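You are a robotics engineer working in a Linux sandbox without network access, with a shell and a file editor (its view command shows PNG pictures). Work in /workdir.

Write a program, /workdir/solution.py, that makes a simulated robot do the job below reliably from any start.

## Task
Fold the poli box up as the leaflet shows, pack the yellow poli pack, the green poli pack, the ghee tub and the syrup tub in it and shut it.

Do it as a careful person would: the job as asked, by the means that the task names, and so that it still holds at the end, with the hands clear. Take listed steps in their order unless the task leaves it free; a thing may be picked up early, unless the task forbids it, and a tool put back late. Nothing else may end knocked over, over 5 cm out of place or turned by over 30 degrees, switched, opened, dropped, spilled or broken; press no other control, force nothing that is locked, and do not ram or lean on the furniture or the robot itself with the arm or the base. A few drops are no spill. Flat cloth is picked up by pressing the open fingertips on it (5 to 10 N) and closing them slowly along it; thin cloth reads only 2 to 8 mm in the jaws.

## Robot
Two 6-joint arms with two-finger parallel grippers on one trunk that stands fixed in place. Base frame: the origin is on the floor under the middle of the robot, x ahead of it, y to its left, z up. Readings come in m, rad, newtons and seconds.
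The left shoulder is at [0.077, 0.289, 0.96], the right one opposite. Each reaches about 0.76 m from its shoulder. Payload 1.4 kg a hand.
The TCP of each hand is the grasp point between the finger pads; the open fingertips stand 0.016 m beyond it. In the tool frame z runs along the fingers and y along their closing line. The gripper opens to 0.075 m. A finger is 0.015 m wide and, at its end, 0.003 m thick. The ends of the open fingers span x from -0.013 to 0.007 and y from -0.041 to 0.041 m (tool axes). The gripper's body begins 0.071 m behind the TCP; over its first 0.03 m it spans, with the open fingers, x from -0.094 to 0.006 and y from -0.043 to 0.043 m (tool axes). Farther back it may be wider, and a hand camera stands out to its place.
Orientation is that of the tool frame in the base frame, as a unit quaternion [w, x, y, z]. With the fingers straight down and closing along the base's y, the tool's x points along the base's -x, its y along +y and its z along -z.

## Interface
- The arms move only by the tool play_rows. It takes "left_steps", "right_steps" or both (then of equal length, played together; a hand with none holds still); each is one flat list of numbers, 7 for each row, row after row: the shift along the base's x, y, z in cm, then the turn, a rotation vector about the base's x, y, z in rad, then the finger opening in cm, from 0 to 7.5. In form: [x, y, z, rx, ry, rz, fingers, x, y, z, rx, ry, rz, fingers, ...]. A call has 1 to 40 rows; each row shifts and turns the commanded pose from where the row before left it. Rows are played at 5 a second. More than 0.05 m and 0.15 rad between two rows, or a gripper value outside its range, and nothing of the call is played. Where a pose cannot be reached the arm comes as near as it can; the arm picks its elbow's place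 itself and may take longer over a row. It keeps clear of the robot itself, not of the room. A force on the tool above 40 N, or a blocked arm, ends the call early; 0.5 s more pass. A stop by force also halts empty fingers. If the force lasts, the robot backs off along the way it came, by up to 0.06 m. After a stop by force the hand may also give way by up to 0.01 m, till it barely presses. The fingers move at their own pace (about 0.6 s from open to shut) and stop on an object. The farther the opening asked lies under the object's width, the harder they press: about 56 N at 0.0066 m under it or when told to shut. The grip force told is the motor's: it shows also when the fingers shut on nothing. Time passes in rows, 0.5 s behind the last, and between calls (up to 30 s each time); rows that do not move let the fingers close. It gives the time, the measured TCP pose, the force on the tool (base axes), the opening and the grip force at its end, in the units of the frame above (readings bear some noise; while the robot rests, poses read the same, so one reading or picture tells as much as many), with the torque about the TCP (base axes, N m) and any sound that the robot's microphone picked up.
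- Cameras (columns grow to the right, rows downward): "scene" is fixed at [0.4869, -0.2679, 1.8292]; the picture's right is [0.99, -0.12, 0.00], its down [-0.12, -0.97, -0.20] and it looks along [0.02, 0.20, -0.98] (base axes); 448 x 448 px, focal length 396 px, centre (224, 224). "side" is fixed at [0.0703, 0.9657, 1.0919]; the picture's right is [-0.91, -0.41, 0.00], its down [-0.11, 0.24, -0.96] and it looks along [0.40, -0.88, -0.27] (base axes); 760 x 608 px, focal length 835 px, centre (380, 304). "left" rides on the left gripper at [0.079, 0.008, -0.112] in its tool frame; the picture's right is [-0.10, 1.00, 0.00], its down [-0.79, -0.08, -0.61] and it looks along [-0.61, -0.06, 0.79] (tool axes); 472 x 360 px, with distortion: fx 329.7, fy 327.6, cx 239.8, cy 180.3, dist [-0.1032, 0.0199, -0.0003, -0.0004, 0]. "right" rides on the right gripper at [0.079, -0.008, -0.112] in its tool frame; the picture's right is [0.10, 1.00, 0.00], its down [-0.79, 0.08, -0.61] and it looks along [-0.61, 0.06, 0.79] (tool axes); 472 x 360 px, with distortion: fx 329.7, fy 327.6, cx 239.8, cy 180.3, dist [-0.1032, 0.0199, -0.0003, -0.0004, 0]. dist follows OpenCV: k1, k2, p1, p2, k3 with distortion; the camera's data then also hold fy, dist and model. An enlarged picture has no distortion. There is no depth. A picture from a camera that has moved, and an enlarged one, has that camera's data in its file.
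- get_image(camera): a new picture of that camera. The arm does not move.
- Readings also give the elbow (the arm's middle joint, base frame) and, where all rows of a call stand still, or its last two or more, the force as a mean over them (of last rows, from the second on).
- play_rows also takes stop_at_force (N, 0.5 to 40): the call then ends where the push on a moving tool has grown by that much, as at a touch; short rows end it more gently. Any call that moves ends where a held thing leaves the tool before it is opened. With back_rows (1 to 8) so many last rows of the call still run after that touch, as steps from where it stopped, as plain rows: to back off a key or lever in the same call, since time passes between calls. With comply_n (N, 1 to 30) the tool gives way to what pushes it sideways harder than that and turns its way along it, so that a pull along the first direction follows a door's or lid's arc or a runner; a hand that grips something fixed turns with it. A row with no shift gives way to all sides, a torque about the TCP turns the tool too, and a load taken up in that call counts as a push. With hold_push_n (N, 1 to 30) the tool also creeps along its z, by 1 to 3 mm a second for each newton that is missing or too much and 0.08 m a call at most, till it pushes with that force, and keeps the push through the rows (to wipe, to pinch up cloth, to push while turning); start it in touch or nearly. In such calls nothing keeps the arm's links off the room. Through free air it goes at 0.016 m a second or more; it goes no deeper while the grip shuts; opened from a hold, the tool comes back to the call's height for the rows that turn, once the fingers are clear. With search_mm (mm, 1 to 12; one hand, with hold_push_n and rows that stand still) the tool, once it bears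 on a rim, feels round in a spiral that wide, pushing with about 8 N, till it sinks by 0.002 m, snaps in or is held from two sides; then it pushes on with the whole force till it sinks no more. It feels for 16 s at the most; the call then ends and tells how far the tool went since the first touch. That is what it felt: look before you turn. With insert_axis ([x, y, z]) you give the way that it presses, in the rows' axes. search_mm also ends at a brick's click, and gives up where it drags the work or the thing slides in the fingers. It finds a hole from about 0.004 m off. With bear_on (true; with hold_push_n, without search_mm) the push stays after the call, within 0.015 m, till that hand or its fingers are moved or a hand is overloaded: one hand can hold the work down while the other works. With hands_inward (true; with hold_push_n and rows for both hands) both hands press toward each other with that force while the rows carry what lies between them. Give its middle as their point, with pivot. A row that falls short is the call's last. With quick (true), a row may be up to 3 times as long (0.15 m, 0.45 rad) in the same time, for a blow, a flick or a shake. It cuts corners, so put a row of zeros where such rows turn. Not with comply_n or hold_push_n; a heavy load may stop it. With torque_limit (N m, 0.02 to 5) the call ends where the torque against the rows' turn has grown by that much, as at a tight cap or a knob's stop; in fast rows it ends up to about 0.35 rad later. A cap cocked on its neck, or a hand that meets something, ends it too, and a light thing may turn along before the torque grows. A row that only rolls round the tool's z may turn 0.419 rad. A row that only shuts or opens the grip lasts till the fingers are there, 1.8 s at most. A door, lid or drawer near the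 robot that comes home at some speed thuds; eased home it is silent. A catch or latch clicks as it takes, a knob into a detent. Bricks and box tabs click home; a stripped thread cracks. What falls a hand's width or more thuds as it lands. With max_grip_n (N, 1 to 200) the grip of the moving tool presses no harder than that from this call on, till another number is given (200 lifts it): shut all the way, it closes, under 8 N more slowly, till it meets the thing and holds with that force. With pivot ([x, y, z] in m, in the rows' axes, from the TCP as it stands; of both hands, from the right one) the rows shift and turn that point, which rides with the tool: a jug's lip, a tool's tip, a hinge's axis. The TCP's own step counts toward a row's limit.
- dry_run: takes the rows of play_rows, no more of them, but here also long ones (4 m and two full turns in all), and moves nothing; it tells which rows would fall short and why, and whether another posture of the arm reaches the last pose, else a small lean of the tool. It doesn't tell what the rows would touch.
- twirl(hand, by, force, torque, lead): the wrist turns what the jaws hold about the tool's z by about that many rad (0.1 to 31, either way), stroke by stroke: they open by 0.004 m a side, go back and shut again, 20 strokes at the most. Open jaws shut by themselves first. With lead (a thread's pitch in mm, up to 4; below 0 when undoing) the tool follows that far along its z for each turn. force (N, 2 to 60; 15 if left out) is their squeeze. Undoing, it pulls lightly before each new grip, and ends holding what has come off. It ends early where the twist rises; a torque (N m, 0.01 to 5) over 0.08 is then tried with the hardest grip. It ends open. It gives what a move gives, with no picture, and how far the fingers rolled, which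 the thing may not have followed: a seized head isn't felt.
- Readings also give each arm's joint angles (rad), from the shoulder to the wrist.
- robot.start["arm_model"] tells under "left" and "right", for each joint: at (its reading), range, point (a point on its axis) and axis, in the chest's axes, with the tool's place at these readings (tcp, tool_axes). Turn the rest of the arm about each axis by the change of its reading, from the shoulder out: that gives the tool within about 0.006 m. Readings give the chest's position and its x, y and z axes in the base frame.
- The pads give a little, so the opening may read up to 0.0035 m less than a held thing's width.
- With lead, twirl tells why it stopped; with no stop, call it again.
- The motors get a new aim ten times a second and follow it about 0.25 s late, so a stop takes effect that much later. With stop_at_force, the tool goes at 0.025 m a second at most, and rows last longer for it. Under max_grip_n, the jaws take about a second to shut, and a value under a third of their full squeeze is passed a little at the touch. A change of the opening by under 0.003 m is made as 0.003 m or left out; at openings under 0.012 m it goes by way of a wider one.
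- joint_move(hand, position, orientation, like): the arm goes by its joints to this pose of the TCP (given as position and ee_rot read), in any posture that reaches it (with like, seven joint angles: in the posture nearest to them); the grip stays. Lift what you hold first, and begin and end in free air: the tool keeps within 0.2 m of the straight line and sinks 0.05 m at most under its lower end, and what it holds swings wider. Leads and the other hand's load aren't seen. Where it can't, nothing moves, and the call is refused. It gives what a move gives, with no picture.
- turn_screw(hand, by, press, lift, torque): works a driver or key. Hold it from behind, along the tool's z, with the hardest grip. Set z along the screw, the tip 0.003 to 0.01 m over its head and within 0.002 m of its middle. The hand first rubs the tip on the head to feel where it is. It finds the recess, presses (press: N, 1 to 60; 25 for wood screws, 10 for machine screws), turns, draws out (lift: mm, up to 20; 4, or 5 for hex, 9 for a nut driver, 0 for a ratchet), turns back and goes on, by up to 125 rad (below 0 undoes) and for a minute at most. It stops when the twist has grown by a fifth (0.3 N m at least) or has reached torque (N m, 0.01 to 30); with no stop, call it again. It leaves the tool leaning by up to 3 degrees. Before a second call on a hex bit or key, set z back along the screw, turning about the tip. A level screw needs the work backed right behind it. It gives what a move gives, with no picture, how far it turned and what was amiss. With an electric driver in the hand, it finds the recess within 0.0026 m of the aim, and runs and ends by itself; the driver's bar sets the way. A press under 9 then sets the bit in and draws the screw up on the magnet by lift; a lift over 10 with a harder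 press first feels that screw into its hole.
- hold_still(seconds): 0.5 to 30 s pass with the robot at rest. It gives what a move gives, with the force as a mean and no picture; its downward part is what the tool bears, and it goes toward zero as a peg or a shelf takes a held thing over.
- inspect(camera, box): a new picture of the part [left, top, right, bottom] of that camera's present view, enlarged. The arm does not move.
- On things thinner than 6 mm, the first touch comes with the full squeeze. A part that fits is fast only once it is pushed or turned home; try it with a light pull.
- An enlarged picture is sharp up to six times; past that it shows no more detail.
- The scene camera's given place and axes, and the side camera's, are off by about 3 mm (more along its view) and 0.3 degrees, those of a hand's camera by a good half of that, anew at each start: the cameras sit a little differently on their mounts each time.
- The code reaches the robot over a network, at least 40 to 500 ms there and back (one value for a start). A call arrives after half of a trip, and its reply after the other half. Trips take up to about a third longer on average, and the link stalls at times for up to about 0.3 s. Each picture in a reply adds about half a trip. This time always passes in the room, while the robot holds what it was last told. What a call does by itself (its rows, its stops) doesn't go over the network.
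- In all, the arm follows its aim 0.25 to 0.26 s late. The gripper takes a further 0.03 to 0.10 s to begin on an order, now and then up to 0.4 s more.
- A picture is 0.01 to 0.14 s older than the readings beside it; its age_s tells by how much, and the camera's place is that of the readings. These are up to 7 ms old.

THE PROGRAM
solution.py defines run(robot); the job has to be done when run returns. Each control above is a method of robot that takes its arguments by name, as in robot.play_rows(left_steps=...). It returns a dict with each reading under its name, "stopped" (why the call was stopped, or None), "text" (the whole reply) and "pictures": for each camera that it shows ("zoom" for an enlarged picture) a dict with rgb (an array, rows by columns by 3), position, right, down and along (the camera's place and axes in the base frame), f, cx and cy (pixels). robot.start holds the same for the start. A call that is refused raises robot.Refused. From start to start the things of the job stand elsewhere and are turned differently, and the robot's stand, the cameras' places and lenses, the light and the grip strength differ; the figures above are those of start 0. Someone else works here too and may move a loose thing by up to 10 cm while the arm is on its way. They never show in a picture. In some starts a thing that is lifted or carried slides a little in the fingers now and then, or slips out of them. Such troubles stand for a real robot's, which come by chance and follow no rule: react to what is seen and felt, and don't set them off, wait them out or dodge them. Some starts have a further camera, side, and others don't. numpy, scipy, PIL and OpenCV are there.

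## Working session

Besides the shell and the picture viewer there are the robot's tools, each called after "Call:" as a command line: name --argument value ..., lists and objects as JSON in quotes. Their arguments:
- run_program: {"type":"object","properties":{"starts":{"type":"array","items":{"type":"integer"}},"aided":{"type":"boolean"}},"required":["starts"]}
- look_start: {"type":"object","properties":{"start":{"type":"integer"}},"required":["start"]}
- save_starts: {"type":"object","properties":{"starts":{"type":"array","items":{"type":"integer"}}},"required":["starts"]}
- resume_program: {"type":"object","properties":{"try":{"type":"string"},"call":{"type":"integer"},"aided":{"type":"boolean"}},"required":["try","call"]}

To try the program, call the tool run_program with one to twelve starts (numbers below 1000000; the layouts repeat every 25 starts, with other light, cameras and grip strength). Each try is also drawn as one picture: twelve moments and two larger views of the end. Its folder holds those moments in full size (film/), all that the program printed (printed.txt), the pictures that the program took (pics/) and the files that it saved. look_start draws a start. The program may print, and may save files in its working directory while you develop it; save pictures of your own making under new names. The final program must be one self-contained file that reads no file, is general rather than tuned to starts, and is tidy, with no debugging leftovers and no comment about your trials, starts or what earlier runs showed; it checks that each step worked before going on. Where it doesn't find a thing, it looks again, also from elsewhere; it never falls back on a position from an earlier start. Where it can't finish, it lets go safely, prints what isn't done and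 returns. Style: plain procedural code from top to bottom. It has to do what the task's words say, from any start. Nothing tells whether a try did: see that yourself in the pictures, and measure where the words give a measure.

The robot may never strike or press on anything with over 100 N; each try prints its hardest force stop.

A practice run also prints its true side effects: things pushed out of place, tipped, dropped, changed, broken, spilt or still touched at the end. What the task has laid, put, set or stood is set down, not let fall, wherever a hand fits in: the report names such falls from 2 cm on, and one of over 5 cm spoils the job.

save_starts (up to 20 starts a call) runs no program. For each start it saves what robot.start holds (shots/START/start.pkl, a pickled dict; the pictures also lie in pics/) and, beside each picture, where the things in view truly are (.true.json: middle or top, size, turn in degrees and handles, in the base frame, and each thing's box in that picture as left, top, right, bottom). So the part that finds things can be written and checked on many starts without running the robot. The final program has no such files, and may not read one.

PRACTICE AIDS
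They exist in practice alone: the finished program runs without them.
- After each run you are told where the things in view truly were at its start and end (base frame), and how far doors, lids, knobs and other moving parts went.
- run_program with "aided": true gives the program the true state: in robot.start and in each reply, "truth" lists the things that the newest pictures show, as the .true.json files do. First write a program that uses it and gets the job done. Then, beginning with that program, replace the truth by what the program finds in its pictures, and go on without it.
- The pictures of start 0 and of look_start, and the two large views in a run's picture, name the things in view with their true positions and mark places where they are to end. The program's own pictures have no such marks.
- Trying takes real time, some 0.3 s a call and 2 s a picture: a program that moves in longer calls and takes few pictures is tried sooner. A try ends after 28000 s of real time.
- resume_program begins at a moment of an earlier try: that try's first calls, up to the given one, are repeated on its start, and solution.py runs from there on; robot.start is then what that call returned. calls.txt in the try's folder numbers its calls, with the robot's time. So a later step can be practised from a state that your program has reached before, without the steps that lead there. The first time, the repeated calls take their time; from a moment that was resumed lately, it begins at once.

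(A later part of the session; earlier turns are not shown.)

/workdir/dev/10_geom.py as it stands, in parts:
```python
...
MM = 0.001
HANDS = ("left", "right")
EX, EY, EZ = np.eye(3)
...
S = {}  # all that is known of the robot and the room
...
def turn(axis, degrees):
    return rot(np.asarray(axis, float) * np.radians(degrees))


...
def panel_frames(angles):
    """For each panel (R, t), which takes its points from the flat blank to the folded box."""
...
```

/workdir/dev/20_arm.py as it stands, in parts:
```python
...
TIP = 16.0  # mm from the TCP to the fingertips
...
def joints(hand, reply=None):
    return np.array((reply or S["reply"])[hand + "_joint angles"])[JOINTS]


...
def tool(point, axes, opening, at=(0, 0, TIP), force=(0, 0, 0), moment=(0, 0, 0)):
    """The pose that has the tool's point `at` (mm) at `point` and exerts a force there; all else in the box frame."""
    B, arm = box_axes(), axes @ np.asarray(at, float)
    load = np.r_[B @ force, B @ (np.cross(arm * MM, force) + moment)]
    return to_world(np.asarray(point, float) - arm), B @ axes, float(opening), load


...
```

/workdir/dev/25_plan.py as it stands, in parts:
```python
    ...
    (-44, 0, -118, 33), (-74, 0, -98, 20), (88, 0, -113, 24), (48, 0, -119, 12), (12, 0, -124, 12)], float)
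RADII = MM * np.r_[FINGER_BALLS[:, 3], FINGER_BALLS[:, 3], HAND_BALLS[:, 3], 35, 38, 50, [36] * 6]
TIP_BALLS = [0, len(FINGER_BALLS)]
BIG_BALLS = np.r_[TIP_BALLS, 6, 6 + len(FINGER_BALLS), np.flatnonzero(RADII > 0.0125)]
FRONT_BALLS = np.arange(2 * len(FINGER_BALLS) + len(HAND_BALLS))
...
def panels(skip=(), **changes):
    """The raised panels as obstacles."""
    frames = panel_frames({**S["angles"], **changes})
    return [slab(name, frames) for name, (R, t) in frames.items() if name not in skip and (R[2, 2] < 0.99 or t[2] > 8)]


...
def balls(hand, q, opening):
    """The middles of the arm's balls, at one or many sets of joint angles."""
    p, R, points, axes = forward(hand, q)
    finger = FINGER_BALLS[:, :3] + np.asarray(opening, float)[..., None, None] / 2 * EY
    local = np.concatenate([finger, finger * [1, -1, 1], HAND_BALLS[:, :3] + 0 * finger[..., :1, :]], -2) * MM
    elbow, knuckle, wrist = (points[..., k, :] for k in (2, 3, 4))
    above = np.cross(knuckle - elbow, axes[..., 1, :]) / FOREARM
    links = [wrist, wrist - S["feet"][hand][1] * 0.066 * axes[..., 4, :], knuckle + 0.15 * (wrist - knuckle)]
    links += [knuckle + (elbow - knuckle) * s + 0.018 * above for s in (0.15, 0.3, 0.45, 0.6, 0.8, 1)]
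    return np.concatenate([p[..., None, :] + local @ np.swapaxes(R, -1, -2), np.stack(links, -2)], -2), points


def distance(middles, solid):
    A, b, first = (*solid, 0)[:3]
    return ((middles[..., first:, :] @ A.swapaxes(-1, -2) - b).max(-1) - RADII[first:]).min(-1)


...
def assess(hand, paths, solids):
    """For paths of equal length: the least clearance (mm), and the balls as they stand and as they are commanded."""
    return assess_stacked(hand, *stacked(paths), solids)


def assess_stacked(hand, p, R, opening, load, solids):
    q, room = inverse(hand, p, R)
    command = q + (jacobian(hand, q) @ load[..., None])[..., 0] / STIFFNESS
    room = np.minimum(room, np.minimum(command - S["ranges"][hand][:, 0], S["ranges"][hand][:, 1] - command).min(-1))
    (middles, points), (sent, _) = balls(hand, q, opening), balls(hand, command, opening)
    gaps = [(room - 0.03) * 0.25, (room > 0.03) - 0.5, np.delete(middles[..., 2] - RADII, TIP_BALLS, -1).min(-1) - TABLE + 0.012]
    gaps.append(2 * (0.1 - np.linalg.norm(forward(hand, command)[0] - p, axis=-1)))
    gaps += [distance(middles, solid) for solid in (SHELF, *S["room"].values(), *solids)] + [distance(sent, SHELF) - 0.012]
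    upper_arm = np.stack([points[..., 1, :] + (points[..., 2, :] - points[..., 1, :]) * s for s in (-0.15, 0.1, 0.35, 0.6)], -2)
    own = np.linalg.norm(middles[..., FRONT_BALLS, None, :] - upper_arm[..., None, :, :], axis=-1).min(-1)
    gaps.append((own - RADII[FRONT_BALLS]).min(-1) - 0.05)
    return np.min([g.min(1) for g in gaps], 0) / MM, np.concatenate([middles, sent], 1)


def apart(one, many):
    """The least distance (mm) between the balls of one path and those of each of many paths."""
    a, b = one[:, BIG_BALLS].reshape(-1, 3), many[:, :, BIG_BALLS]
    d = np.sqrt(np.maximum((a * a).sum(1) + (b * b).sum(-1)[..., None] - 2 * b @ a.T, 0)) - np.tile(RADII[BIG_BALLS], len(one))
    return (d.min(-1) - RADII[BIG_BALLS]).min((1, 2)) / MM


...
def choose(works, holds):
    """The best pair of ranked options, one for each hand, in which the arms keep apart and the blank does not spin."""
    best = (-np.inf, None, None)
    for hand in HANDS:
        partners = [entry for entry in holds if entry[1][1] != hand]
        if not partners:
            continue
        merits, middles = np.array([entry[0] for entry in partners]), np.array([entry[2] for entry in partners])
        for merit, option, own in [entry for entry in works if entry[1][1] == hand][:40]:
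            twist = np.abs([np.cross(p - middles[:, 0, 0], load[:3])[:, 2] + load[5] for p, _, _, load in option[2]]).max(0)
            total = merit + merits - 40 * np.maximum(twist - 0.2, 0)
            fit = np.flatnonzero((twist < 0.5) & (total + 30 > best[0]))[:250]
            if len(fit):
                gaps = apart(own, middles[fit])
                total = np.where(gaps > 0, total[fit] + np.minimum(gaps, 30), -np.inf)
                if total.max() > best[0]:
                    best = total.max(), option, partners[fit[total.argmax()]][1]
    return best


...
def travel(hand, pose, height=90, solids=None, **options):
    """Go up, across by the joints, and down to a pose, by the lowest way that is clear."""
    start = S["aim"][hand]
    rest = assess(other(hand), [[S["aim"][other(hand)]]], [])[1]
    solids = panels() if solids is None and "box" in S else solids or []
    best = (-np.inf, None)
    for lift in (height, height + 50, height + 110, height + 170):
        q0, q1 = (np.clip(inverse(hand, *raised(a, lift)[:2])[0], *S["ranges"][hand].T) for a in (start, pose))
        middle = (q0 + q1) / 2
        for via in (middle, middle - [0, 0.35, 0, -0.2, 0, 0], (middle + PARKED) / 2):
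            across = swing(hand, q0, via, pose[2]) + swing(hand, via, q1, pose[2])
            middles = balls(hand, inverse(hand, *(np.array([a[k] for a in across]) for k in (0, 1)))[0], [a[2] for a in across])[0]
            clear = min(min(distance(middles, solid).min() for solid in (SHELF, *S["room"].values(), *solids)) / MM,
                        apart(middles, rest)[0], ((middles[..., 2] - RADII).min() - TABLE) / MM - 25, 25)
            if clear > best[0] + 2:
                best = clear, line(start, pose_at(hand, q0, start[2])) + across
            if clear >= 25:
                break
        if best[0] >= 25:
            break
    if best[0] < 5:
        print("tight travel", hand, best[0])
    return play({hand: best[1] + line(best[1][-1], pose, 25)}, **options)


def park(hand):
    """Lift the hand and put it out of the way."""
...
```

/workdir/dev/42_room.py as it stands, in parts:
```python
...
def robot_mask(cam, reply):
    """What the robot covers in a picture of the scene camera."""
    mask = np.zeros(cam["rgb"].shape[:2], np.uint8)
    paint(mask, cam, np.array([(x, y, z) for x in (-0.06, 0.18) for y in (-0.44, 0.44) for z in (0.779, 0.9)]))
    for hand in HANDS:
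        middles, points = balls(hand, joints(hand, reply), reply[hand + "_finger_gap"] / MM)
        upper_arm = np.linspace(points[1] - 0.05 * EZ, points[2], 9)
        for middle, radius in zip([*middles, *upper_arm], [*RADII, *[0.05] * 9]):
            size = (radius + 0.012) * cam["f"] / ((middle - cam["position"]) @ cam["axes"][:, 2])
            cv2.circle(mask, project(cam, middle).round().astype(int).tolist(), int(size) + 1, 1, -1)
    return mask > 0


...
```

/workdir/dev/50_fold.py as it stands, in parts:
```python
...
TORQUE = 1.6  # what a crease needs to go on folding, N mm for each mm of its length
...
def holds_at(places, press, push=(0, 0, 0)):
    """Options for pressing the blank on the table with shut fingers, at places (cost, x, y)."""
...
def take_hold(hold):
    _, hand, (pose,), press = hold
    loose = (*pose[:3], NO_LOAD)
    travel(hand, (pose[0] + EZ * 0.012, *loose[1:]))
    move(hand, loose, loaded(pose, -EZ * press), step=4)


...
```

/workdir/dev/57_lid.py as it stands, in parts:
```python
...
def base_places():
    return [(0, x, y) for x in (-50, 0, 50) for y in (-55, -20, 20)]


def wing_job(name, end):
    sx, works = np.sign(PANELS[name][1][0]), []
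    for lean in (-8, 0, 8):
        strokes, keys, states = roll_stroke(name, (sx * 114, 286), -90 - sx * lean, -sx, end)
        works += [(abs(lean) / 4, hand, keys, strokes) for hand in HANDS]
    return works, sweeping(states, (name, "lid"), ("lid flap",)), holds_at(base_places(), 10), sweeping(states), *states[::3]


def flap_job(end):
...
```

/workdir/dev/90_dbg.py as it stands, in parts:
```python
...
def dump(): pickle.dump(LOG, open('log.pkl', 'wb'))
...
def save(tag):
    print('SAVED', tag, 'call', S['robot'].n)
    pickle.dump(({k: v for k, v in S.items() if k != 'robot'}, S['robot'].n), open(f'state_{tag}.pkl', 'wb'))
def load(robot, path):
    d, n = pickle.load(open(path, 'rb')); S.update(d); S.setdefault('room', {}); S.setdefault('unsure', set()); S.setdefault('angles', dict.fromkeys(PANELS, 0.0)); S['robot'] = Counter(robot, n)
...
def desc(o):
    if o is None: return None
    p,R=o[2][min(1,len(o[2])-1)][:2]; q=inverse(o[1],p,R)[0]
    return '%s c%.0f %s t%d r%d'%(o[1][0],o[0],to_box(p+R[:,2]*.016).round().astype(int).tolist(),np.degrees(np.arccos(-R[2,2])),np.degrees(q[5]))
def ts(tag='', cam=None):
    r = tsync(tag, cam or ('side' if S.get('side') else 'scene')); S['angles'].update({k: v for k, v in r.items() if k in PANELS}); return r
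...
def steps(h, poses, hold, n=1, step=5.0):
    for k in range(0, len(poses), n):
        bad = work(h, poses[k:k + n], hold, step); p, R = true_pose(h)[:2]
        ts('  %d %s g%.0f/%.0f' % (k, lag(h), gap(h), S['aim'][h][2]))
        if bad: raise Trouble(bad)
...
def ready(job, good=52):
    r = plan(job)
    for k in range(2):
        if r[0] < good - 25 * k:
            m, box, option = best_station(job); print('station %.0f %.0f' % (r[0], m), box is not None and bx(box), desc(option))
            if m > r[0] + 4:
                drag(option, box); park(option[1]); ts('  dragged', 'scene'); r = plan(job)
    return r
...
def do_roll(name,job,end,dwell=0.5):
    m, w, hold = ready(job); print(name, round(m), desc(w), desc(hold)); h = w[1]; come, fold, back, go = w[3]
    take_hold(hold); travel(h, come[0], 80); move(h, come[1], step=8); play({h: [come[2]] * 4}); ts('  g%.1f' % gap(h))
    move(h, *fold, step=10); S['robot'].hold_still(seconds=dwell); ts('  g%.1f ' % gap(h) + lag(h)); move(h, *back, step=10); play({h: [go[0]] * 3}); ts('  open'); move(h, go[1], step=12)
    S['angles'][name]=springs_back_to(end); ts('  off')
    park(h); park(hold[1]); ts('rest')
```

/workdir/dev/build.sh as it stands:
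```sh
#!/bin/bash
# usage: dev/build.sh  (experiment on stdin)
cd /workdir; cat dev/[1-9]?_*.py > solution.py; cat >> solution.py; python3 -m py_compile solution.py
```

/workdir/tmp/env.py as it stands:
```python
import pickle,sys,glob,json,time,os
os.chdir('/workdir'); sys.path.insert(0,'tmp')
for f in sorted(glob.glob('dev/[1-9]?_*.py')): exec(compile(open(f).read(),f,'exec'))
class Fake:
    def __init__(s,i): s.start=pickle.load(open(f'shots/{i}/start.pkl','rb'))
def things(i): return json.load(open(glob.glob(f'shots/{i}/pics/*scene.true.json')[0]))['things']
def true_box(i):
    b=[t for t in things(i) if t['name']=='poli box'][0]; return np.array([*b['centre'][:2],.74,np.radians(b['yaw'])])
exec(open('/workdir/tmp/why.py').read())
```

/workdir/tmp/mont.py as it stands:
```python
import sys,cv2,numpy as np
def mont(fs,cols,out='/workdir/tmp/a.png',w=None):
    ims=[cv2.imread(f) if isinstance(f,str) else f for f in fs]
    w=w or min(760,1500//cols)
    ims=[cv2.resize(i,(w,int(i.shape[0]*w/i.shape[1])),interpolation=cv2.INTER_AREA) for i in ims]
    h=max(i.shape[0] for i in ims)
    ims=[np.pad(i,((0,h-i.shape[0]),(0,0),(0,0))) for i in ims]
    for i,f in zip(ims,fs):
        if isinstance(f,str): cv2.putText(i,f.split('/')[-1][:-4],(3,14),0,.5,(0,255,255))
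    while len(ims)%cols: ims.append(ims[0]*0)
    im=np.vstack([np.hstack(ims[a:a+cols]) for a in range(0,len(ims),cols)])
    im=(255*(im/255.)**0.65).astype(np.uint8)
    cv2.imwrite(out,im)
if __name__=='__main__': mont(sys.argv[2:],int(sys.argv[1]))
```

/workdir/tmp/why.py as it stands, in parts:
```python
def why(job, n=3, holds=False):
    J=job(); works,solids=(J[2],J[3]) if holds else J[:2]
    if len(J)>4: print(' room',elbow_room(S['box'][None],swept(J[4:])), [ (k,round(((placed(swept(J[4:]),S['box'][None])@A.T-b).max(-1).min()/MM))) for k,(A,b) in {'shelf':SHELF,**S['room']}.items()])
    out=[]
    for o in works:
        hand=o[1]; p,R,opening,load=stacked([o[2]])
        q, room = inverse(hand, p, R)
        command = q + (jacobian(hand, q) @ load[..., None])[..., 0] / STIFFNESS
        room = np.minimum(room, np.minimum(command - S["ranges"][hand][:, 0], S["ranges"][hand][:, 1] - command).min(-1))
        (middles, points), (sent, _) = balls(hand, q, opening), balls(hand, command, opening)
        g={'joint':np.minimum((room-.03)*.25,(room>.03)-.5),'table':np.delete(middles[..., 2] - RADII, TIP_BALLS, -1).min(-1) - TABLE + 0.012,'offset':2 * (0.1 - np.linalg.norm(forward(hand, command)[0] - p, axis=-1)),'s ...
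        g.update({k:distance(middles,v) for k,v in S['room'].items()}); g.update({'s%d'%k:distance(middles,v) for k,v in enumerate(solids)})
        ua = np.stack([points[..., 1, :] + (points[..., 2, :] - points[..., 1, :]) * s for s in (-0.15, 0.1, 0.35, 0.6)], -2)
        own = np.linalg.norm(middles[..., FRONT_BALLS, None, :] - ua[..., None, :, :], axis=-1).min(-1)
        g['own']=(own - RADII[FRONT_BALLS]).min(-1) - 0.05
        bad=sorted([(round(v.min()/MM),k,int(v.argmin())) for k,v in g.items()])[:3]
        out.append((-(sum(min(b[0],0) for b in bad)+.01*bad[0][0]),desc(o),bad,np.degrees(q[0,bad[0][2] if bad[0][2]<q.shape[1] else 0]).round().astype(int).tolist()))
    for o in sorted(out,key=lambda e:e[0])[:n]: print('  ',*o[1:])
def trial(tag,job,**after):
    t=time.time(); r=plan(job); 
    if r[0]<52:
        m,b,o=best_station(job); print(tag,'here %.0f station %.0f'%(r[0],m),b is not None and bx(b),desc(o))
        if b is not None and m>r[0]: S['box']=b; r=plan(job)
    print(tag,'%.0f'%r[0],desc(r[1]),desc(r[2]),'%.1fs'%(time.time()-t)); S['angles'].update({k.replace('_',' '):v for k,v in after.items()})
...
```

```bash
cd /workdir && cat > /tmp/t.py <<'E'
exec(open('/workdir/tmp/env.py').read())
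load(None,'/workdir/runs/062_start0/state_left.pkl'); S['angles']['left lid wing']=0.; S['angles'].update({'back wall':37,'lid':15})
J=wing_job('left lid wing',162)
w=[o for o in J[0] if o[1]=='right'][0]; print([desc(o) for o in J[0] if o[1]=='right'])
hs=[o for o in J[2] if desc(o).startswith('l c1 [50, 20, 5] t0')]; print([desc(h) for h in hs])
for w in [o for o in J[0] if o[1]=='right']:
  for h in hs:
    if 'r-4' not in desc(h): continue
    mh=assess(h[1],[h[2]],[])[1]
    out=[]
    for p in w[3][1]:
        mw=assess(w[1],[[p]],[])[1][0]
        d=np.linalg.norm(mw[:,:,None,None]-mh[0][None,None],axis=-1)-RADII[None,:,None,None]-RADII
        i=np.unravel_index(d.argmin(),d.shape)
        out.append((round(apart(mw,mh)[0]), round(d.min()/MM), int(i[1]),int(i[3])))
    print(desc(w),desc(h),out)
print(len(RADII))
E
python3 /tmp/t.py; sed -n 425,433p runs/062_start0/calls.txt | cut -c1-200; cat tmp/fitcol.py | head -50
```

```text
['r c2 [-114, 222, 142] t38 r125', 'r c0 [-114, 222, 142] t38 r118', 'r c2 [-114, 222, 142] t38 r112']
['l c1 [50, 20, 5] t0 r-41', 'l c1 [50, 20, 5] t0 r41']
r c2 [-114, 222, 142] t38 r125 l c1 [50, 20, 5] t0 r-41 [(155, 155, 30, 40), (159, 159, 34, 40), (152, 152, 34, 40), (144, 144, 34, 40), (134, 134, 34, 40), (119, 119, 24, 38), (104, 104, 24, 39), (96, 96, 24, 39), (96, 96, 24, 39), (97, 97, 34, 40), (93, 93, 34, 41), (92, 92, 34, 41)]
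r c0 [-114, 222, 142] t38 r118 l c1 [50, 20, 5] t0 r-41 [(162, 162, 30, 40), (175, 175, 34, 39), (161, 161, 34, 39), (147, 147, 34, 39), (131, 131, 34, 39), (110, 110, 24, 38), (94, 94, 24, 39), (82, 82, 24, 39), (73, 73, 34, 40), (66, 66, 34, 40), (62, 62, 34, 41), (62, 62, 34, 41)]
r c2 [-114, 222, 142] t38 r112 l c1 [50, 20, 5] t0 r-41 [(172, 172, 30, 40), (179, 179, 0, 25), (169, 169, 22, 38), (150, 150, 24, 35), (127, 127, 24, 37), (103, 103, 24, 38), (83, 83, 24, 38), (66, 66, 34, 39), (47, 47, 34, 40), (36, 36, 34, 40), (32, 32, 34, 41), (35, 35, 34, 41)]
42
425 1238.9 s play_rows
426 1248.0 s play_rows
427 1250.0 s play_rows
428 1252.2 s play_rows
429 1252.7 s inspect
430 1257.5 s play_rows
431 1268.4 s hold_still
432 1268.9 s inspect
433 1270.3 s play_rows
exec(open('/workdir/tmp/env.py').read())
import re
from scipy.optimize import least_squares
out,s=pickle.load(open('runs/031_start7/dry.pkl','rb')); S.update(s)
AA=[];BB=[]
for h,paths,g,text in out:
    o=[x for x in HANDS if x!=h][0]
    m=re.findall(r'(\w+) hand would fall short.*?\(row (\d+): (.*?); short by ([\d.]+)',text)
    if any(x[0]!=h for x in m): continue
    if not m: pose=paths[h][-1]; kind='free'
    else:
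        k=int(m[0][1])-1
        if k<6: continue
        d=unit(paths[h][k-1][0]-paths[h][k][0]); pose=(paths[h][k][0]+d*float(m[0][3]),paths[h][k][1])
        kind='arm' if 'other arm' in m[0][2] else 'body' if 'body' in m[0][2] else None
    if kind is None: continue
    P={h:pose}
    if o in paths: P[o]=paths[o][-1]
    rec={x:(P[x][0],P[x][1],inverse(x,*P[x])[1]) for x in P}
    if o in paths and kind!='body': AA.append((rec[h],rec[o],g,kind))
    if kind!='arm': BB.append((rec[h],g,kind))
print(len(AA),len(BB))
T0=np.array([[-2,2,6,8],[-10,4,-18,13],[-8,8,-50,16],[-45,8,-45,18],[-75,8,-60,16],[-12,30,-80,20],[-76,30,-80,20],[-44,0,-85,30],[-44,0,-118,31],[-70,0,-100,20],[88,0,-112,22],[30,0,-122,10]],float)
def sph(rec,g,x):
    p,R,(sh,el,kn,wr)=rec; T=x[:48].reshape(-1,4).copy()
    T[:5,1]+=g/2; T[7:,1]=0
    T=np.vstack([T,T[:7]*[1,-1,1,1]])
    d=unit(wr-kn); a=unit(np.cross(EZ,wr-sh)); n=np.cross(d,a); f=unit(el-kn); u=np.cross(-f,a)
    C=[p+T[:,:3]*MM@R.T,[wr,wr+n*x[54]*MM,kn+d*x[57]*MM+n*x[58]*MM],[kn+(el-kn)*s+u*x[59]*MM for s in(.15,.3,.45,.6,.8,1)]]
    return np.vstack(C),np.r_[T[:,3],x[55],x[56],x[48],[x[49]]*6]*MM
def caa(a,x):
    c1,r1=sph(a[0],a[2],x); c2,r2=sph(a[1],a[2],x)
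    D=np.linalg.norm(c1[:,None]-c2,axis=2)-r1[:,None]-r2; return D.min()/MM,np.unravel_index(D.argmin(),D.shape)
def cbb(b,x):
    c,r=sph(b[0],b[1],x); lo=np.array([-.1,-x[52]*MM,x[53]*MM]); hi=np.array([x[50],x[52],x[51]])*MM
    D=np.linalg.norm(np.maximum(np.maximum(lo-c,c-hi),0),axis=1)-r; return D.min()/MM,D.argmin()
x0=np.r_[T0.ravel(),48,38,180,893,420,780,50,33,36,15,0,15]
def res(x):
    r=[(caa(a,x)[0] if a[3]=='arm' else min(0,caa(a,x)[0])) for a in AA]+[(cbb(b,x)[0] if b[2]=='body' else min(0,cbb(b,x)[0])) for b in BB]
    return np.r_[r,(x-x0)*np.r_[np.tile([.5,.5,.5,.5],12),.3,.3,.5,.5,.2,.05,.3,.3,.3,.3,.3,.3]]
for nm,x in (('start',x0),('fit',least_squares(res,x0,loss='soft_l1',f_scale=4,max_nfev=25).x)):
    r=res(x); ia=[i for i,a in enumerate(AA) if a[3]=='arm']; ib=[len(AA)+i for i,b in enumerate(BB) if b[2]=='body']
    print(nm,'arm',np.percentile(r[ia],[0,5,25,50,75,95,100]),'body',np.percentile(r[ib],[0,5,25,50,75,95,100]))
print(x[:48].reshape(-1,4)); print(x[48:])
import collections
print(collections.Counter(int(i) for a in AA if a[3]=='arm' for i in caa(a,x)[1]),collections.Counter(int(cbb(b,x)[1]) for b in BB if b[2]=='body'))
print([(round(cbb(b,x)[0]),int(cbb(b,x)[1]),(b[0][0]*1000).round().tolist()) for b in BB if b[2]=='body' and abs(cbb(b,x)[0])>12])
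```

```bash
cd /workdir && python3 - <<'E'
import re
p='dev/25_plan.py'; s=open(p).read()
s=s.replace("35, 38, 50, [36] * 6]\n","35, 38, 50, [36] * 6, [42] * 5]\nUPPER = -5  # the last balls are the upper arm's\n")
s=s.replace("""    return np.concatenate([p[..., None, :] + local @ np.swapaxes(R, -1, -2), np.stack(links, -2)], -2), points
""","""    links += [elbow + (points[..., 1, :] - elbow) * s for s in (0.15, 0.4, 0.65, 0.9, 1.15)]
    return np.concatenate([p[..., None, :] + local @ np.swapaxes(R, -1, -2), np.stack(links, -2)], -2)
""")
s=s.replace("((middles[..., first:, :] @ A.swapaxes(-1, -2) - b).max(-1) - RADII[first:]).min(-1)","((middles[..., first:UPPER, :] @ A.swapaxes(-1, -2) - b).max(-1) - RADII[first:UPPER]).min(-1)")
s=s.replace("(middles, points), (sent, _) = balls(hand, q, opening), balls(hand, command, opening)","middles, sent = balls(hand, q, opening), balls(hand, command, opening)")
s=s.replace("""    upper_arm = np.stack([points[..., 1, :] + (points[..., 2, :] - points[..., 1, :]) * s for s in (-0.15, 0.1, 0.35, 0.6)], -2)
    own = np.linalg.norm(middles[..., FRONT_BALLS, None, :] - upper_arm[..., None, :, :], axis=-1).min(-1)
""","""    own = np.linalg.norm(middles[..., FRONT_BALLS, None, :] - middles[..., None, UPPER + 1:, :], axis=-1).min(-1)
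""")
s=s.replace("[a[2] for a in across])[0]\n","[a[2] for a in across])\n")
s=s.replace("np.where(gaps > 0, total[fit] + np.minimum(gaps, 30), -np.inf)","np.where(gaps > 4, total[fit] + np.minimum(gaps, 30), -np.inf)")
open(p,'w').write(s)
p='dev/42_room.py'; s=open(p).read()
s=s.replace("""        middles, points = balls(hand, joints(hand, reply), reply[hand + "_finger_gap"] / MM)
        upper_arm = np.linspace(points[1] - 0.05 * EZ, points[2], 9)
        for middle, radius in zip([*middles, *upper_arm], [*RADII, *[0.05] * 9]):
            size = (radius + 0.012)""","""        for middle, radius in zip(balls(hand, joints(hand, reply), reply[hand + "_finger_gap"] / MM), RADII):
            size = (radius + 0.012 + 0.01 * (radius > 0.04))""")
open(p,'w').write(s)
p='tmp/why.py'; s=open(p).read()
s=s.replace("(middles, points), (sent, _) = balls(hand, q, opening), balls(hand, command, opening)","middles, sent = balls(hand, q, opening), balls(hand, command, opening)")
s=re.sub(r"        ua = np.stack.*\n","        ua = middles[..., UPPER + 1:, :]\n",s)
open(p,'w').write(s)
E
grep -n "balls(" dev/*.py; python3 /tmp/t.py
```

```text
dev/25_plan.py:58:def balls(hand, q, opening):
dev/25_plan.py:89:    middles, sent = balls(hand, q, opening), balls(hand, command, opening)
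dev/25_plan.py:158:            middles = balls(hand, inverse(hand, *(np.array([a[k] for a in across]) for k in (0, 1)))[0], [a[2] for a in across])
dev/42_room.py:13:        for middle, radius in zip(balls(hand, joints(hand, reply), reply[hand + "_finger_gap"] / MM), RADII):
['r c2 [-114, 222, 142] t38 r125', 'r c0 [-114, 222, 142] t38 r118', 'r c2 [-114, 222, 142] t38 r112']
['l c1 [50, 20, 5] t0 r-41', 'l c1 [50, 20, 5] t0 r41']
r c2 [-114, 222, 142] t38 r125 l c1 [50, 20, 5] t0 r-41 [(139, 139, 30, 42), (153, 153, 30, 42), (152, 152, 34, 40), (144, 144, 34, 40), (134, 134, 34, 40), (119, 119, 24, 38), (104, 104, 24, 39), (96, 96, 24, 39), (96, 96, 24, 39), (97, 97, 34, 40), (93, 93, 34, 41), (92, 92, 34, 41)]
r c0 [-114, 222, 142] t38 r118 l c1 [50, 20, 5] t0 r-41 [(150, 150, 30, 42), (161, 161, 30, 42), (161, 161, 34, 39), (147, 147, 34, 39), (131, 131, 34, 39), (110, 110, 24, 38), (94, 94, 24, 39), (82, 82, 24, 39), (73, 73, 34, 40), (66, 66, 34, 40), (62, 62, 34, 41), (62, 62, 34, 42)]
r c2 [-114, 222, 142] t38 r112 l c1 [50, 20, 5] t0 r-41 [(164, 164, 30, 42), (171, 171, 30, 42), (169, 169, 22, 38), (150, 150, 24, 35), (127, 127, 24, 37), (103, 103, 24, 38), (83, 83, 24, 38), (66, 66, 34, 39), (47, 47, 34, 40), (36, 36, 34, 40), (32, 32, 34, 41), (31, 31, 34, 42)]
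47
```

```bash
cd /workdir && cat > /tmp/e.py <<'E'
def run(robot):
    print(robot.start['text'][:1500])
    pickle.dump({k:v for k,v in robot.start.items() if k!='pictures'},open('r.pkl','wb'))
    robot.get_image(camera='side'); robot.get_image(camera='scene')
E
dev/build.sh < /tmp/e.py
```

```text
(no output)
```

Call:
resume_program --try "062_start0" --call 430 --aided true

```text
start 0: the program ran to its end; ended at 1259 s after 2 calls; force stops 0; side effects: poli box is still touched; poli box left dust is still touched; picture: runs/063_start0/film.png
truly, at the start (base frame, m): poli box middle [0.373, 0.09, 0.741], turned 49.0 degrees; poli pack middle [0.678, -0.099, 0.757], turned -55.0 degrees; poli box inside top [0.372, 0.091, 0.743], turned 49.0 degrees; poli pack middle [0.612, -0.145, 0.757], turned -55.0 degrees; ghee tub middle [0.516, -0.156, 0.759], turned -55.0 degrees; syrup tub middle [0.568, -0.23, 0.759], turned -55.0 degrees; poli box back wall middle [0.282, 0.17, 0.741], turned to -0.0 degrees (shut 90.0, open 0.0); poli box left side middle [0.297, 0.003, 0.741], turned to 0.0 degrees (shut 90.0, open 0.0); poli box left back ear middle [0.207, 0.082, 0.741], turned to 0.0 degrees (shut 90.0, open 0.0); poli box right side middle [0.449, 0.178, 0.741], turned to 0.0 degrees (shut 90.0, open 0.0); poli box right back ear middle [0.358, 0.256, 0.741], turned to 0.0 degrees (shut 90.0, open 0.0); poli box front wall middle [0.464, 0.011, 0.741], turned to -0.0 degrees (shut 90.0, open 0.0); poli box left front ear middle [0.39, -0.077, 0.741], turned to -0.0 degrees (shut 90.0, open 0.0); poli box lid middle [0.195, 0.245, 0.741], turned to 0.0 degrees (shut 90.0, open 0.0); poli box wall top middle [0.485, -0.007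, 0.741], turned to -0.0 degrees (shut 90.0, open 0.0); poli box left lid wing middle [0.123, 0.168, 0.741], turned to 0.0 degrees (shut 90.0, open 0.0)
truly, at the end (base frame, m): poli box middle [0.534, 0.105, 0.742], turned 102.0 degrees; poli pack middle [0.678, -0.099, 0.757], turned -55.0 degrees; poli pack middle [0.612, -0.145, 0.757], turned -55.0 degrees; ghee tub middle [0.516, -0.156, 0.759], turned -55.0 degrees; syrup tub middle [0.568, -0.23, 0.759], turned -55.0 degrees; poli box right side middle [0.515, 0.195, 0.766], turned to 89.1 degrees (shut 90.0, open 0.0); poli box left lid wing middle [0.378, -0.01, 0.859], turned to 111.7 degrees (shut 90.0, open 0.0); poli box right back ear middle [0.427, 0.148, 0.766], turned to 85.1 degrees (shut 90.0, open 0.0); poli box lid flap middle [0.283, 0.052, 0.933], turned to -5.5 degrees (shut 90.0, open 0.0); poli box back wall middle [0.422, 0.081, 0.757], turned to 40.2 degrees (shut 90.0, open 0.0); poli box lid middle [0.35, 0.066, 0.846], turned to 12.7 degrees (shut 90.0, open 0.0); poli box inner wall middle [0.622, 0.124, 0.767], turned to 99.6 degrees (shut 90.0, open 0.0); poli box wall top middle [0.625, 0.124, 0.791], turned to 79.4 degrees (shut 90.0, open 0.0); poli box left back ear middle [0.454, 0.021, 0.767], turned to 84.6 degrees (shut 90.0, open 0.0); poli box left side middle [0.553, 0.015, 0.766], turned to 88.7 degrees (shut 90.0, open 0.0); poli box left front ear middle [0.638, 0.063, 0.767], turned to 89.6 degrees (shut 90.0, open 0.0)
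truly, parts that move: poli box back wall turns from 90 (shut) to 0 (open) degrees: -0 at the start, -0 to 40.2 on the way, 40.2 at the end; poli box left side turns from 90 (shut) to 0 (open) degrees: 0 at the start, 0 to 88.7 on the way, 88.7 at the end; poli box left back ear turns from 90 (shut) to 0 (open) degrees: 0 at the start, 0 to 84.6 on the way, 84.6 at the end; poli box right side turns from 90 (shut) to 0 (open) degrees: 0 at the start, 0 to 89.8 on the way, 89.1 at the end; poli box right back ear turns from 90 (shut) to 0 (open) degrees: 0 at the start, 0 to 85.7 on the way, 85.1 at the end; poli box front wall turns from 90 (shut) to 0 (open) degrees: -0 at the start, -0 to 89.5 on the way, 89.5 at the end; poli box left front ear turns from 90 (shut) to 0 (open) degrees: -0 at the start, -0 to 89.6 on the way, 89.6 at the end; poli box lid turns from 90 (shut) to 0 (open) degrees: 0 at the start, 0 to 13.4 on the way, 12.7 at the end
t: 1257.5
left_position: [0.5029, 0.1446, 0.7571]
left_ee_rot: [-0.001, 0.545, 0.838, -0.019]
left_wrist_force: [-1.6, 0.3, 8.9]
left_moment: [-0.06, -0.04, -0.03]
left_finger_gap: 0.0
left_finger_force: 43.1
left_joint angles: [0.389, 1.147, 0.0, 0.948, 1.056, 1.534, -0.764]
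left_elbow: [0.3012, 0.201, 1.069]
right_position: [0.3473, -0.0076, 0.9164]
right_ee_rot: [0.257, -0.305, 0.916, -0.051]
right_wrist_force: [-0.3, -4.1, -1.3]
right_moment: [0.18, 0.06, -0.11]
right_finger_gap: 0.002
right_finger_force: 55.7
right_joint angles: [0.922, 0.361, 0.0, 1.686, 0.705, 1.941, 0.204]
right_elbow: [0.129, -0.2101, 1.2069]
right hand out of reach, approached as far as the arm can: row 18 (row 18: the arm would meet the other arm; short by 0.003 m and 0.122 rad)
right joints allow a turn about the tool's z of: [1.92, 0.0]
chest position: [-0.0002, 0.0, 0.9601]
chest axes: [[1.0, 0.0, 0.0001], [0.0, 1.0, 0.0001], [-0.0001, -0.0001, 1.0]]
```

```bash
cd /workdir && ls runs/063_start0/pics | tail -4; python3 tmp/mont.py 2 runs/063_start0/pics/*side.png runs/063_start0/pics/*scene.png; cat > /tmp/t.py <<'E'
exec(open('/workdir/tmp/env.py').read())
load(None,'/workdir/runs/062_start0/state_left.pkl')
r=pickle.load(open('runs/063_start0/r.pkl','rb'))
a=balls('right',joints('right',r),2.); b=balls('left',joints('left',r),0.)
d=np.linalg.norm(a[:,None]-b,axis=-1)-RADII[:,None]-RADII
for k in np.argsort(d.ravel())[:8]:
    i,j=np.unravel_index(k,d.shape); print(i,j,round(d[i,j]/MM),a[i]/MM,b[j]/MM)
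E
python3 /tmp/t.py
```

```text
510_side.json
510_side.png
511_scene.json
511_scene.png
34 40 56 [ 330.4   56.8 1104.7] [ 350.6  181.  1071.8]
34 39 59 [ 330.4   56.8 1104.7] [ 395.4  162.6 1057.6]
24 39 65 [ 346.3   60.9 1009.5] [ 395.4  162.6 1057.6]
24 38 68 [ 346.3   60.9 1009.5] [ 429.   148.8 1047. ]
34 41 72 [ 330.4   56.8 1104.7] [ 305.7  199.3 1085.9]
34 38 73 [ 330.4   56.8 1104.7] [ 429.   148.8 1047. ]
9 38 76 [ 372.6   48.9 1003. ] [ 429.   148.8 1047. ]
24 40 77 [ 346.3   60.9 1009.5] [ 350.6  181.  1071.8]
```

View /workdir/tmp/a.png

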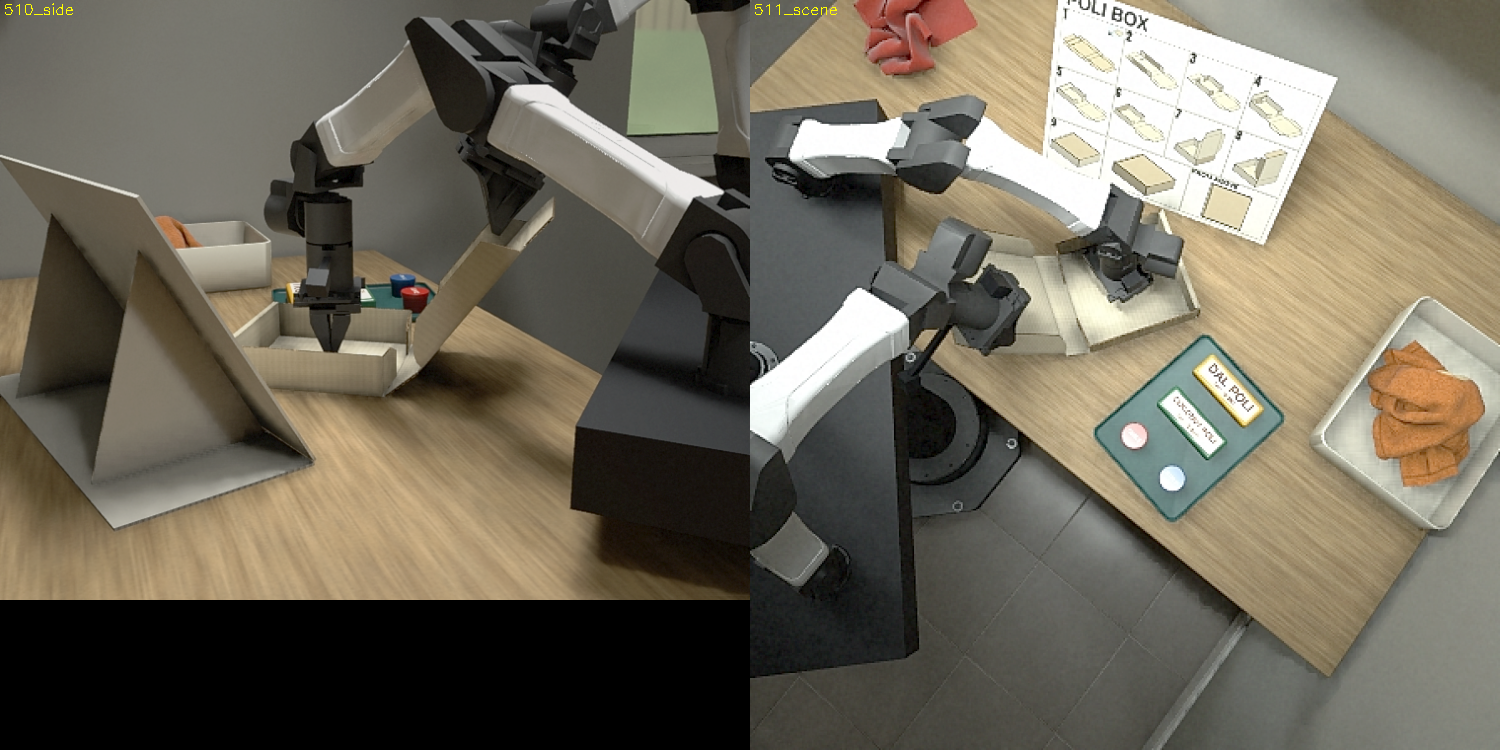

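```bash
cd /workdir && python3 - <<'E'
p='dev/25_plan.py'; s=open(p).read()
s=s.replace("35, 38, 50, [36] * 6, [42] * 5]","35, 42, 50, 36, 36, 36, 42, 58, 58, [42] * 5]")
s=s.replace("links += [knuckle + (elbow - knuckle) * s + 0.018 * above for s in (0.15, 0.3, 0.45, 0.6, 0.8, 1)]",
 "links += [knuckle + (elbow - knuckle) * s + max(0.018, 0.04 * s * (s < 1)) * above for s in (0.15, 0.3, 0.45, 0.6, 0.8, 1)]")
open(p,'w').write(s)
E
python3 /tmp/t.py | head -3
cat > /tmp/t.py <<'E'
exec(open('/workdir/tmp/env.py').read())
load(None,'/workdir/runs/061_start0/state_right.pkl')
print(S['angles'])
trial('lw',lambda: wing_job('left lid wing',162),left_lid_wing=85)
trial('rw',lambda: wing_job('right lid wing',162),right_lid_wing=85)
trial('flap',lambda: flap_job(85),lid_flap=45)
E
python3 /tmp/t.py
```

```text
34 40 26 [ 330.4   56.8 1104.7] [ 354.2  179.5 1085.2]
34 41 46 [ 330.4   56.8 1104.7] [ 305.7  199.3 1085.9]
34 39 47 [ 330.4   56.8 1104.7] [ 396.9  162.  1063.4]
{'base': 0.0, 'left side': 88.7, 'right side': 88.7, 'left front ear': 89.6, 'right front ear': 89.6, 'left back ear': 84.5, 'right back ear': 84.4, 'front wall': 89.5, 'wall top': 79.2, 'inner wall': 99.8, 'back wall': 40.1, 'lid': 12.7, 'left lid wing': 0.4, 'right lid wing': 78.8, 'lid flap': -5.5}
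lw here -inf station 59 [535, 110, 103] l c4 [92, -20, 28] t18 r-23
lw 62 r c2 [-114, 219, 145] t37 r110 l c3 [0, -20, 6] t22 r41 2.0s
rw here 47 station 67 [435, 50, 43] l c1 [92, 20, 28] t0 r23
rw 70 l c0 [92, 198, 161] t37 r-34 r c0 [-50, -20, 5] t0 r0 2.4s
flap here -inf station 69 [410, 50, 23] l c1 [-91, -20, 28] t0 r-1
flap 70 l c0 [0, 255, 190] t42 r-3 r c0 [-50, -20, 5] t0 r0 3.2s
```

```bash
cd /workdir && cat >> dev/57_lid.py <<'E'


def swallow_stroke(x, lean, flip):
    """One fingertip pushes the standing flap on over, till the flap and the lid can be squeezed together."""
    R, t = panel_frames(S["angles"])["lid"]
    z = turn(EZ, lean) @ -EY
    axes, rest = R @ np.array([np.cross(flip * EZ, z), flip * EZ, z]).T, S["angles"]["lid flap"]

    def pose(angle, opening, share=0.0, on=0.0, up=0.0):
        tip = turn(EX, angle) @ [x, 33, -1.5] + [0, 327.6 - on, 1.5 + up]
        return tool(R @ tip + t, axes, opening, (0, flip * (opening / 2 + 1.5), TIP), -R[:, 1] * share * TORQUE * 164 / 33)

    push = [pose(rest, 60, on=-45), pose(rest, 60, on=-5)]
    push += [pose(a, np.interp(a, (100, 125), (60, 30)), min(1.0, (a - rest) / (90 - rest))) for a in np.linspace(rest + 10, 125, 6)]
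    push += [pose(130, 28, 1, on=10), pose(130, 28, 0.7, on=22)]
    return push, pose(130, 14, 0.1, on=22, up=-13), [pose(130, 70, on=22, up=30), pose(130, 70, on=-60, up=30)]


def swallow_job():
    works = []
    for x in (-25, 0, 25):
        for flip in (-1, 1):
            for lean in (-15, 0, 15):
                push, _, go = strokes = swallow_stroke(x, lean, flip)
                works += [(abs(lean) / 4 + abs(x) / 25, hand, [push[0], push[5], push[-1], *go], strokes) for hand in HANDS]
    return works, panels(("lid", "lid flap")), holds_at(base_places(), 12), panels()
E
cat > /tmp/e.py <<'E'
def run(robot):
    load(robot,'/workdir/runs/061_start0/state_right.pkl')
    for n in ('left lid wing',):
        do_roll(n,lambda: wing_job(n,158),158,5); save(n.split()[0])
    do_roll('lid flap',lambda: flap_job(95),95); save('flap'); print(S['angles'])
    m,w,hold=ready(swallow_job); print(m,desc(w),desc(hold)); h=w[1]; push,sq,go=w[3]
    take_hold(hold); travel(h,push[0],80); steps(h,push[1:],hold,2); steps(h,[sq],hold); S['robot'].hold_still(seconds=3); ts('  '); steps(h,go,hold,1,10)
    park(h); park(hold[1]); ts('rest'); save('swallow'); print(S['angles'])
E
dev/build.sh < /tmp/e.py; cat > /tmp/t.py <<'E'
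exec(open('/workdir/tmp/env.py').read())
load(None,'/workdir/runs/062_start0/state_flap.pkl')
trial('sw',swallow_job)
E
python3 /tmp/t.py
```

```text
sw 53 r c5 [-25, 244, 175] t40 r-45 l c2 [0, -20, 6] t21 r5 0.2s
```

Call:
resume_program --try "061_start0" --call 415 --aided true

```text
start 0: the program ran to its end; ended at 1444 s after 82 calls; force stops 0; side effects: none; picture: runs/064_start0/film.png
truly, at the start (base frame, m): poli box middle [0.373, 0.09, 0.741], turned 49.0 degrees; poli pack middle [0.678, -0.099, 0.757], turned -55.0 degrees; poli box inside top [0.372, 0.091, 0.743], turned 49.0 degrees; poli pack middle [0.612, -0.145, 0.757], turned -55.0 degrees; ghee tub middle [0.516, -0.156, 0.759], turned -55.0 degrees; syrup tub middle [0.568, -0.23, 0.759], turned -55.0 degrees; poli box back wall middle [0.282, 0.17, 0.741], turned to -0.0 degrees (shut 90.0, open 0.0); poli box left side middle [0.297, 0.003, 0.741], turned to 0.0 degrees (shut 90.0, open 0.0); poli box left back ear middle [0.207, 0.082, 0.741], turned to 0.0 degrees (shut 90.0, open 0.0); poli box right side middle [0.449, 0.178, 0.741], turned to 0.0 degrees (shut 90.0, open 0.0); poli box right back ear middle [0.358, 0.256, 0.741], turned to 0.0 degrees (shut 90.0, open 0.0); poli box front wall middle [0.464, 0.011, 0.741], turned to -0.0 degrees (shut 90.0, open 0.0); poli box left front ear middle [0.39, -0.077, 0.741], turned to -0.0 degrees (shut 90.0, open 0.0); poli box lid middle [0.195, 0.245, 0.741], turned to 0.0 degrees (shut 90.0, open 0.0); poli box wall top middle [0.485, -0.007, 0.741], turned to -0.0 degrees (shut 90.0, open 0.0); poli box left lid wing middle [0.123, 0.168, 0.741], turned to 0.0 degrees (shut 90.0, open 0.0)
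truly, at the end (base frame, m): poli box middle [0.366, -0.009, 0.741], turned 171.0 degrees; poli pack middle [0.678, -0.099, 0.757], turned -55.0 degrees; poli box inside top [0.366, -0.011, 0.743], turned 171.0 degrees; poli pack middle [0.612, -0.145, 0.757], turned -55.0 degrees; ghee tub middle [0.516, -0.156, 0.759], turned -55.0 degrees; syrup tub middle [0.568, -0.23, 0.759], turned -55.0 degrees; poli box lid flap middle [0.328, -0.259, 0.93], turned to 40.1 degrees (shut 90.0, open 0.0); poli box right lid wing middle [0.249, -0.175, 0.855], turned to 78.6 degrees (shut 90.0, open 0.0)
truly, parts that move: poli box back wall turns from 90 (shut) to 0 (open) degrees: -0 at the start, -0 to 39.7 on the way, 36 at the end; poli box left side turns from 90 (shut) to 0 (open) degrees: 0 at the start, 0 to 89.6 on the way, 88.9 at the end; poli box left back ear turns from 90 (shut) to 0 (open) degrees: 0 at the start, 0 to 85.4 on the way, 84.4 at the end; poli box right side turns from 90 (shut) to 0 (open) degrees: 0 at the start, 0 to 89.8 on the way, 88.8 at the end; poli box right back ear turns from 90 (shut) to 0 (open) degrees: 0 at the start, 0 to 85.6 on the way, 85 at the end; poli box front wall turns from 90 (shut) to 0 (open) degrees: -0 at the start, -0 to 89.5 on the way, 89.5 at the end; poli box left front ear turns from 90 (shut) to 0 (open) degrees: -0 at the start, -0 to 89.6 on the way, 89.6 at the end; poli box lid turns from 90 (shut) to 0 (open) degrees: 0 at the start, 0 to 21.8 on the way, 14.4 at the end
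station -inf 52 [485, 80, 103] l c4 [-92, 20, 28] t18 r-4
  pinch 2.0
  dragged #423  ('moved', [-1.0, -3.0, -1.0], 'tilt', 0)
station -inf 68 [460, 20, 132] l c1 [91, -20, 28] t0 r25
  pinch 2.0
  dragged #431  ('moved', [2.0, -4.0, 0.0], 'tilt', 0)
left lid wing 70 r c0 [-114, 219, 145] t37 r50 l c0 [50, 20, 5] t0 r0
  g2.0 #437  
  g2.4 lag [ 0 -3  2] F [0 3 0] #440 LLW=148 LF=-19 BW=36 ('moved', [0.0, 3.0, 2.0], 'tilt', 2)
  open #443 LLW=88 BW=39 LF=-0 L=12 ('moved', [0.0, -2.0, -2.0], 'tilt', 0)
  off #445 LLW=88 
rest #448  
SAVED left call 448
station -inf 65 [360, -10, 172] l c2 [91, -55, 28] t0 r-107
  pinch 2.0
  dragged #456  ('moved', [4.0, -2.0, 0.0], 'tilt', 0)
lid flap 68 r c2 [40, 257, 189] t38 r-11 l c1 [0, -55, 5] t0 r-40
  g2.0 #462  
  g2.0 lag [ 1 -1  2] F [ 3  2 -2] #465 LF=94 L=15 
  open #468 LF=51 
  off #470  
rest #473  
SAVED flap call 473
{'base': 0.0, 'left side': 88.9, 'right side': 89.3, 'left front ear': 89.6, 'right front ear': 89.6, 'left back ear': 84.4, 'right back ear': 85.1, 'front wall': 89.5, 'wall top': 79.7, 'inner wall': 99.3, 'back wall': 39.4, 'lid': 14.9, 'left lid wing': 87.5, 'right lid wing': 78.7, 'lid flap': 50.8}
65.5 r c4 [0, 237, 178] t38 r6 l c1 [0, -55, 5] t0 r-40
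  0 lag [ 1 -2  0] F [ 3  1 -3] g60/60 #478  
  2 lag [10 -1 -9] F [ 1  2 -2] g60/60 #480  
  4 lag [ 12  -1 -11] F [ 2  0 -1] g45/45 #482  
  6 lag [ 14  -2 -12] F [ 2  2 -1] g28/28 #484 LF=44 
  8 lag [10  0 -7] F [ 3  0 -2] g28/28 #486 LF=46 
  0 lag [10  4 -4] F [ 1 -3 -3] g14/14 #488 LF=26 L=20 
   #490  
  0 lag [2 0 0] F [ 2  0 -1] g70/70 #492 LF=40 L=14 
  1 lag [-2  0  1] F [ 4  0 -2] g70/70 #494 BW=36 
rest #497  
SAVED swallow call 497
{'base': 0.0, 'left side': 88.9, 'right side': 88.8, 'left front ear': 89.6, 'right front ear': 89.6, 'left back ear': 84.4, 'right back ear': 85.0, 'front wall': 89.5, 'wall top': 79.7, 'inner wall': 99.3, 'back wall': 36.0, 'lid': 14.4, 'left lid wing': 87.5, 'right lid wing': 78.6, 'lid flap': 40.1}
```

```bash
cd /workdir && ls runs/064_start0/pics/*.png | tail -14; python3 tmp/mont.py 3 $(ls runs/064_start0/pics/*.png | tail -10 | head -6)
```

```text
runs/064_start0/pics/545_zoom.png
runs/064_start0/pics/548_zoom.png
runs/064_start0/pics/550_zoom.png
runs/064_start0/pics/553_zoom.png
runs/064_start0/pics/559_zoom.png
runs/064_start0/pics/561_zoom.png
runs/064_start0/pics/563_zoom.png
runs/064_start0/pics/565_zoom.png
runs/064_start0/pics/567_zoom.png
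runs/064_start0/pics/569_zoom.png
runs/064_start0/pics/571_zoom.png
runs/064_start0/pics/573_zoom.png
runs/064_start0/pics/575_zoom.png
runs/064_start0/pics/578_zoom.png
```

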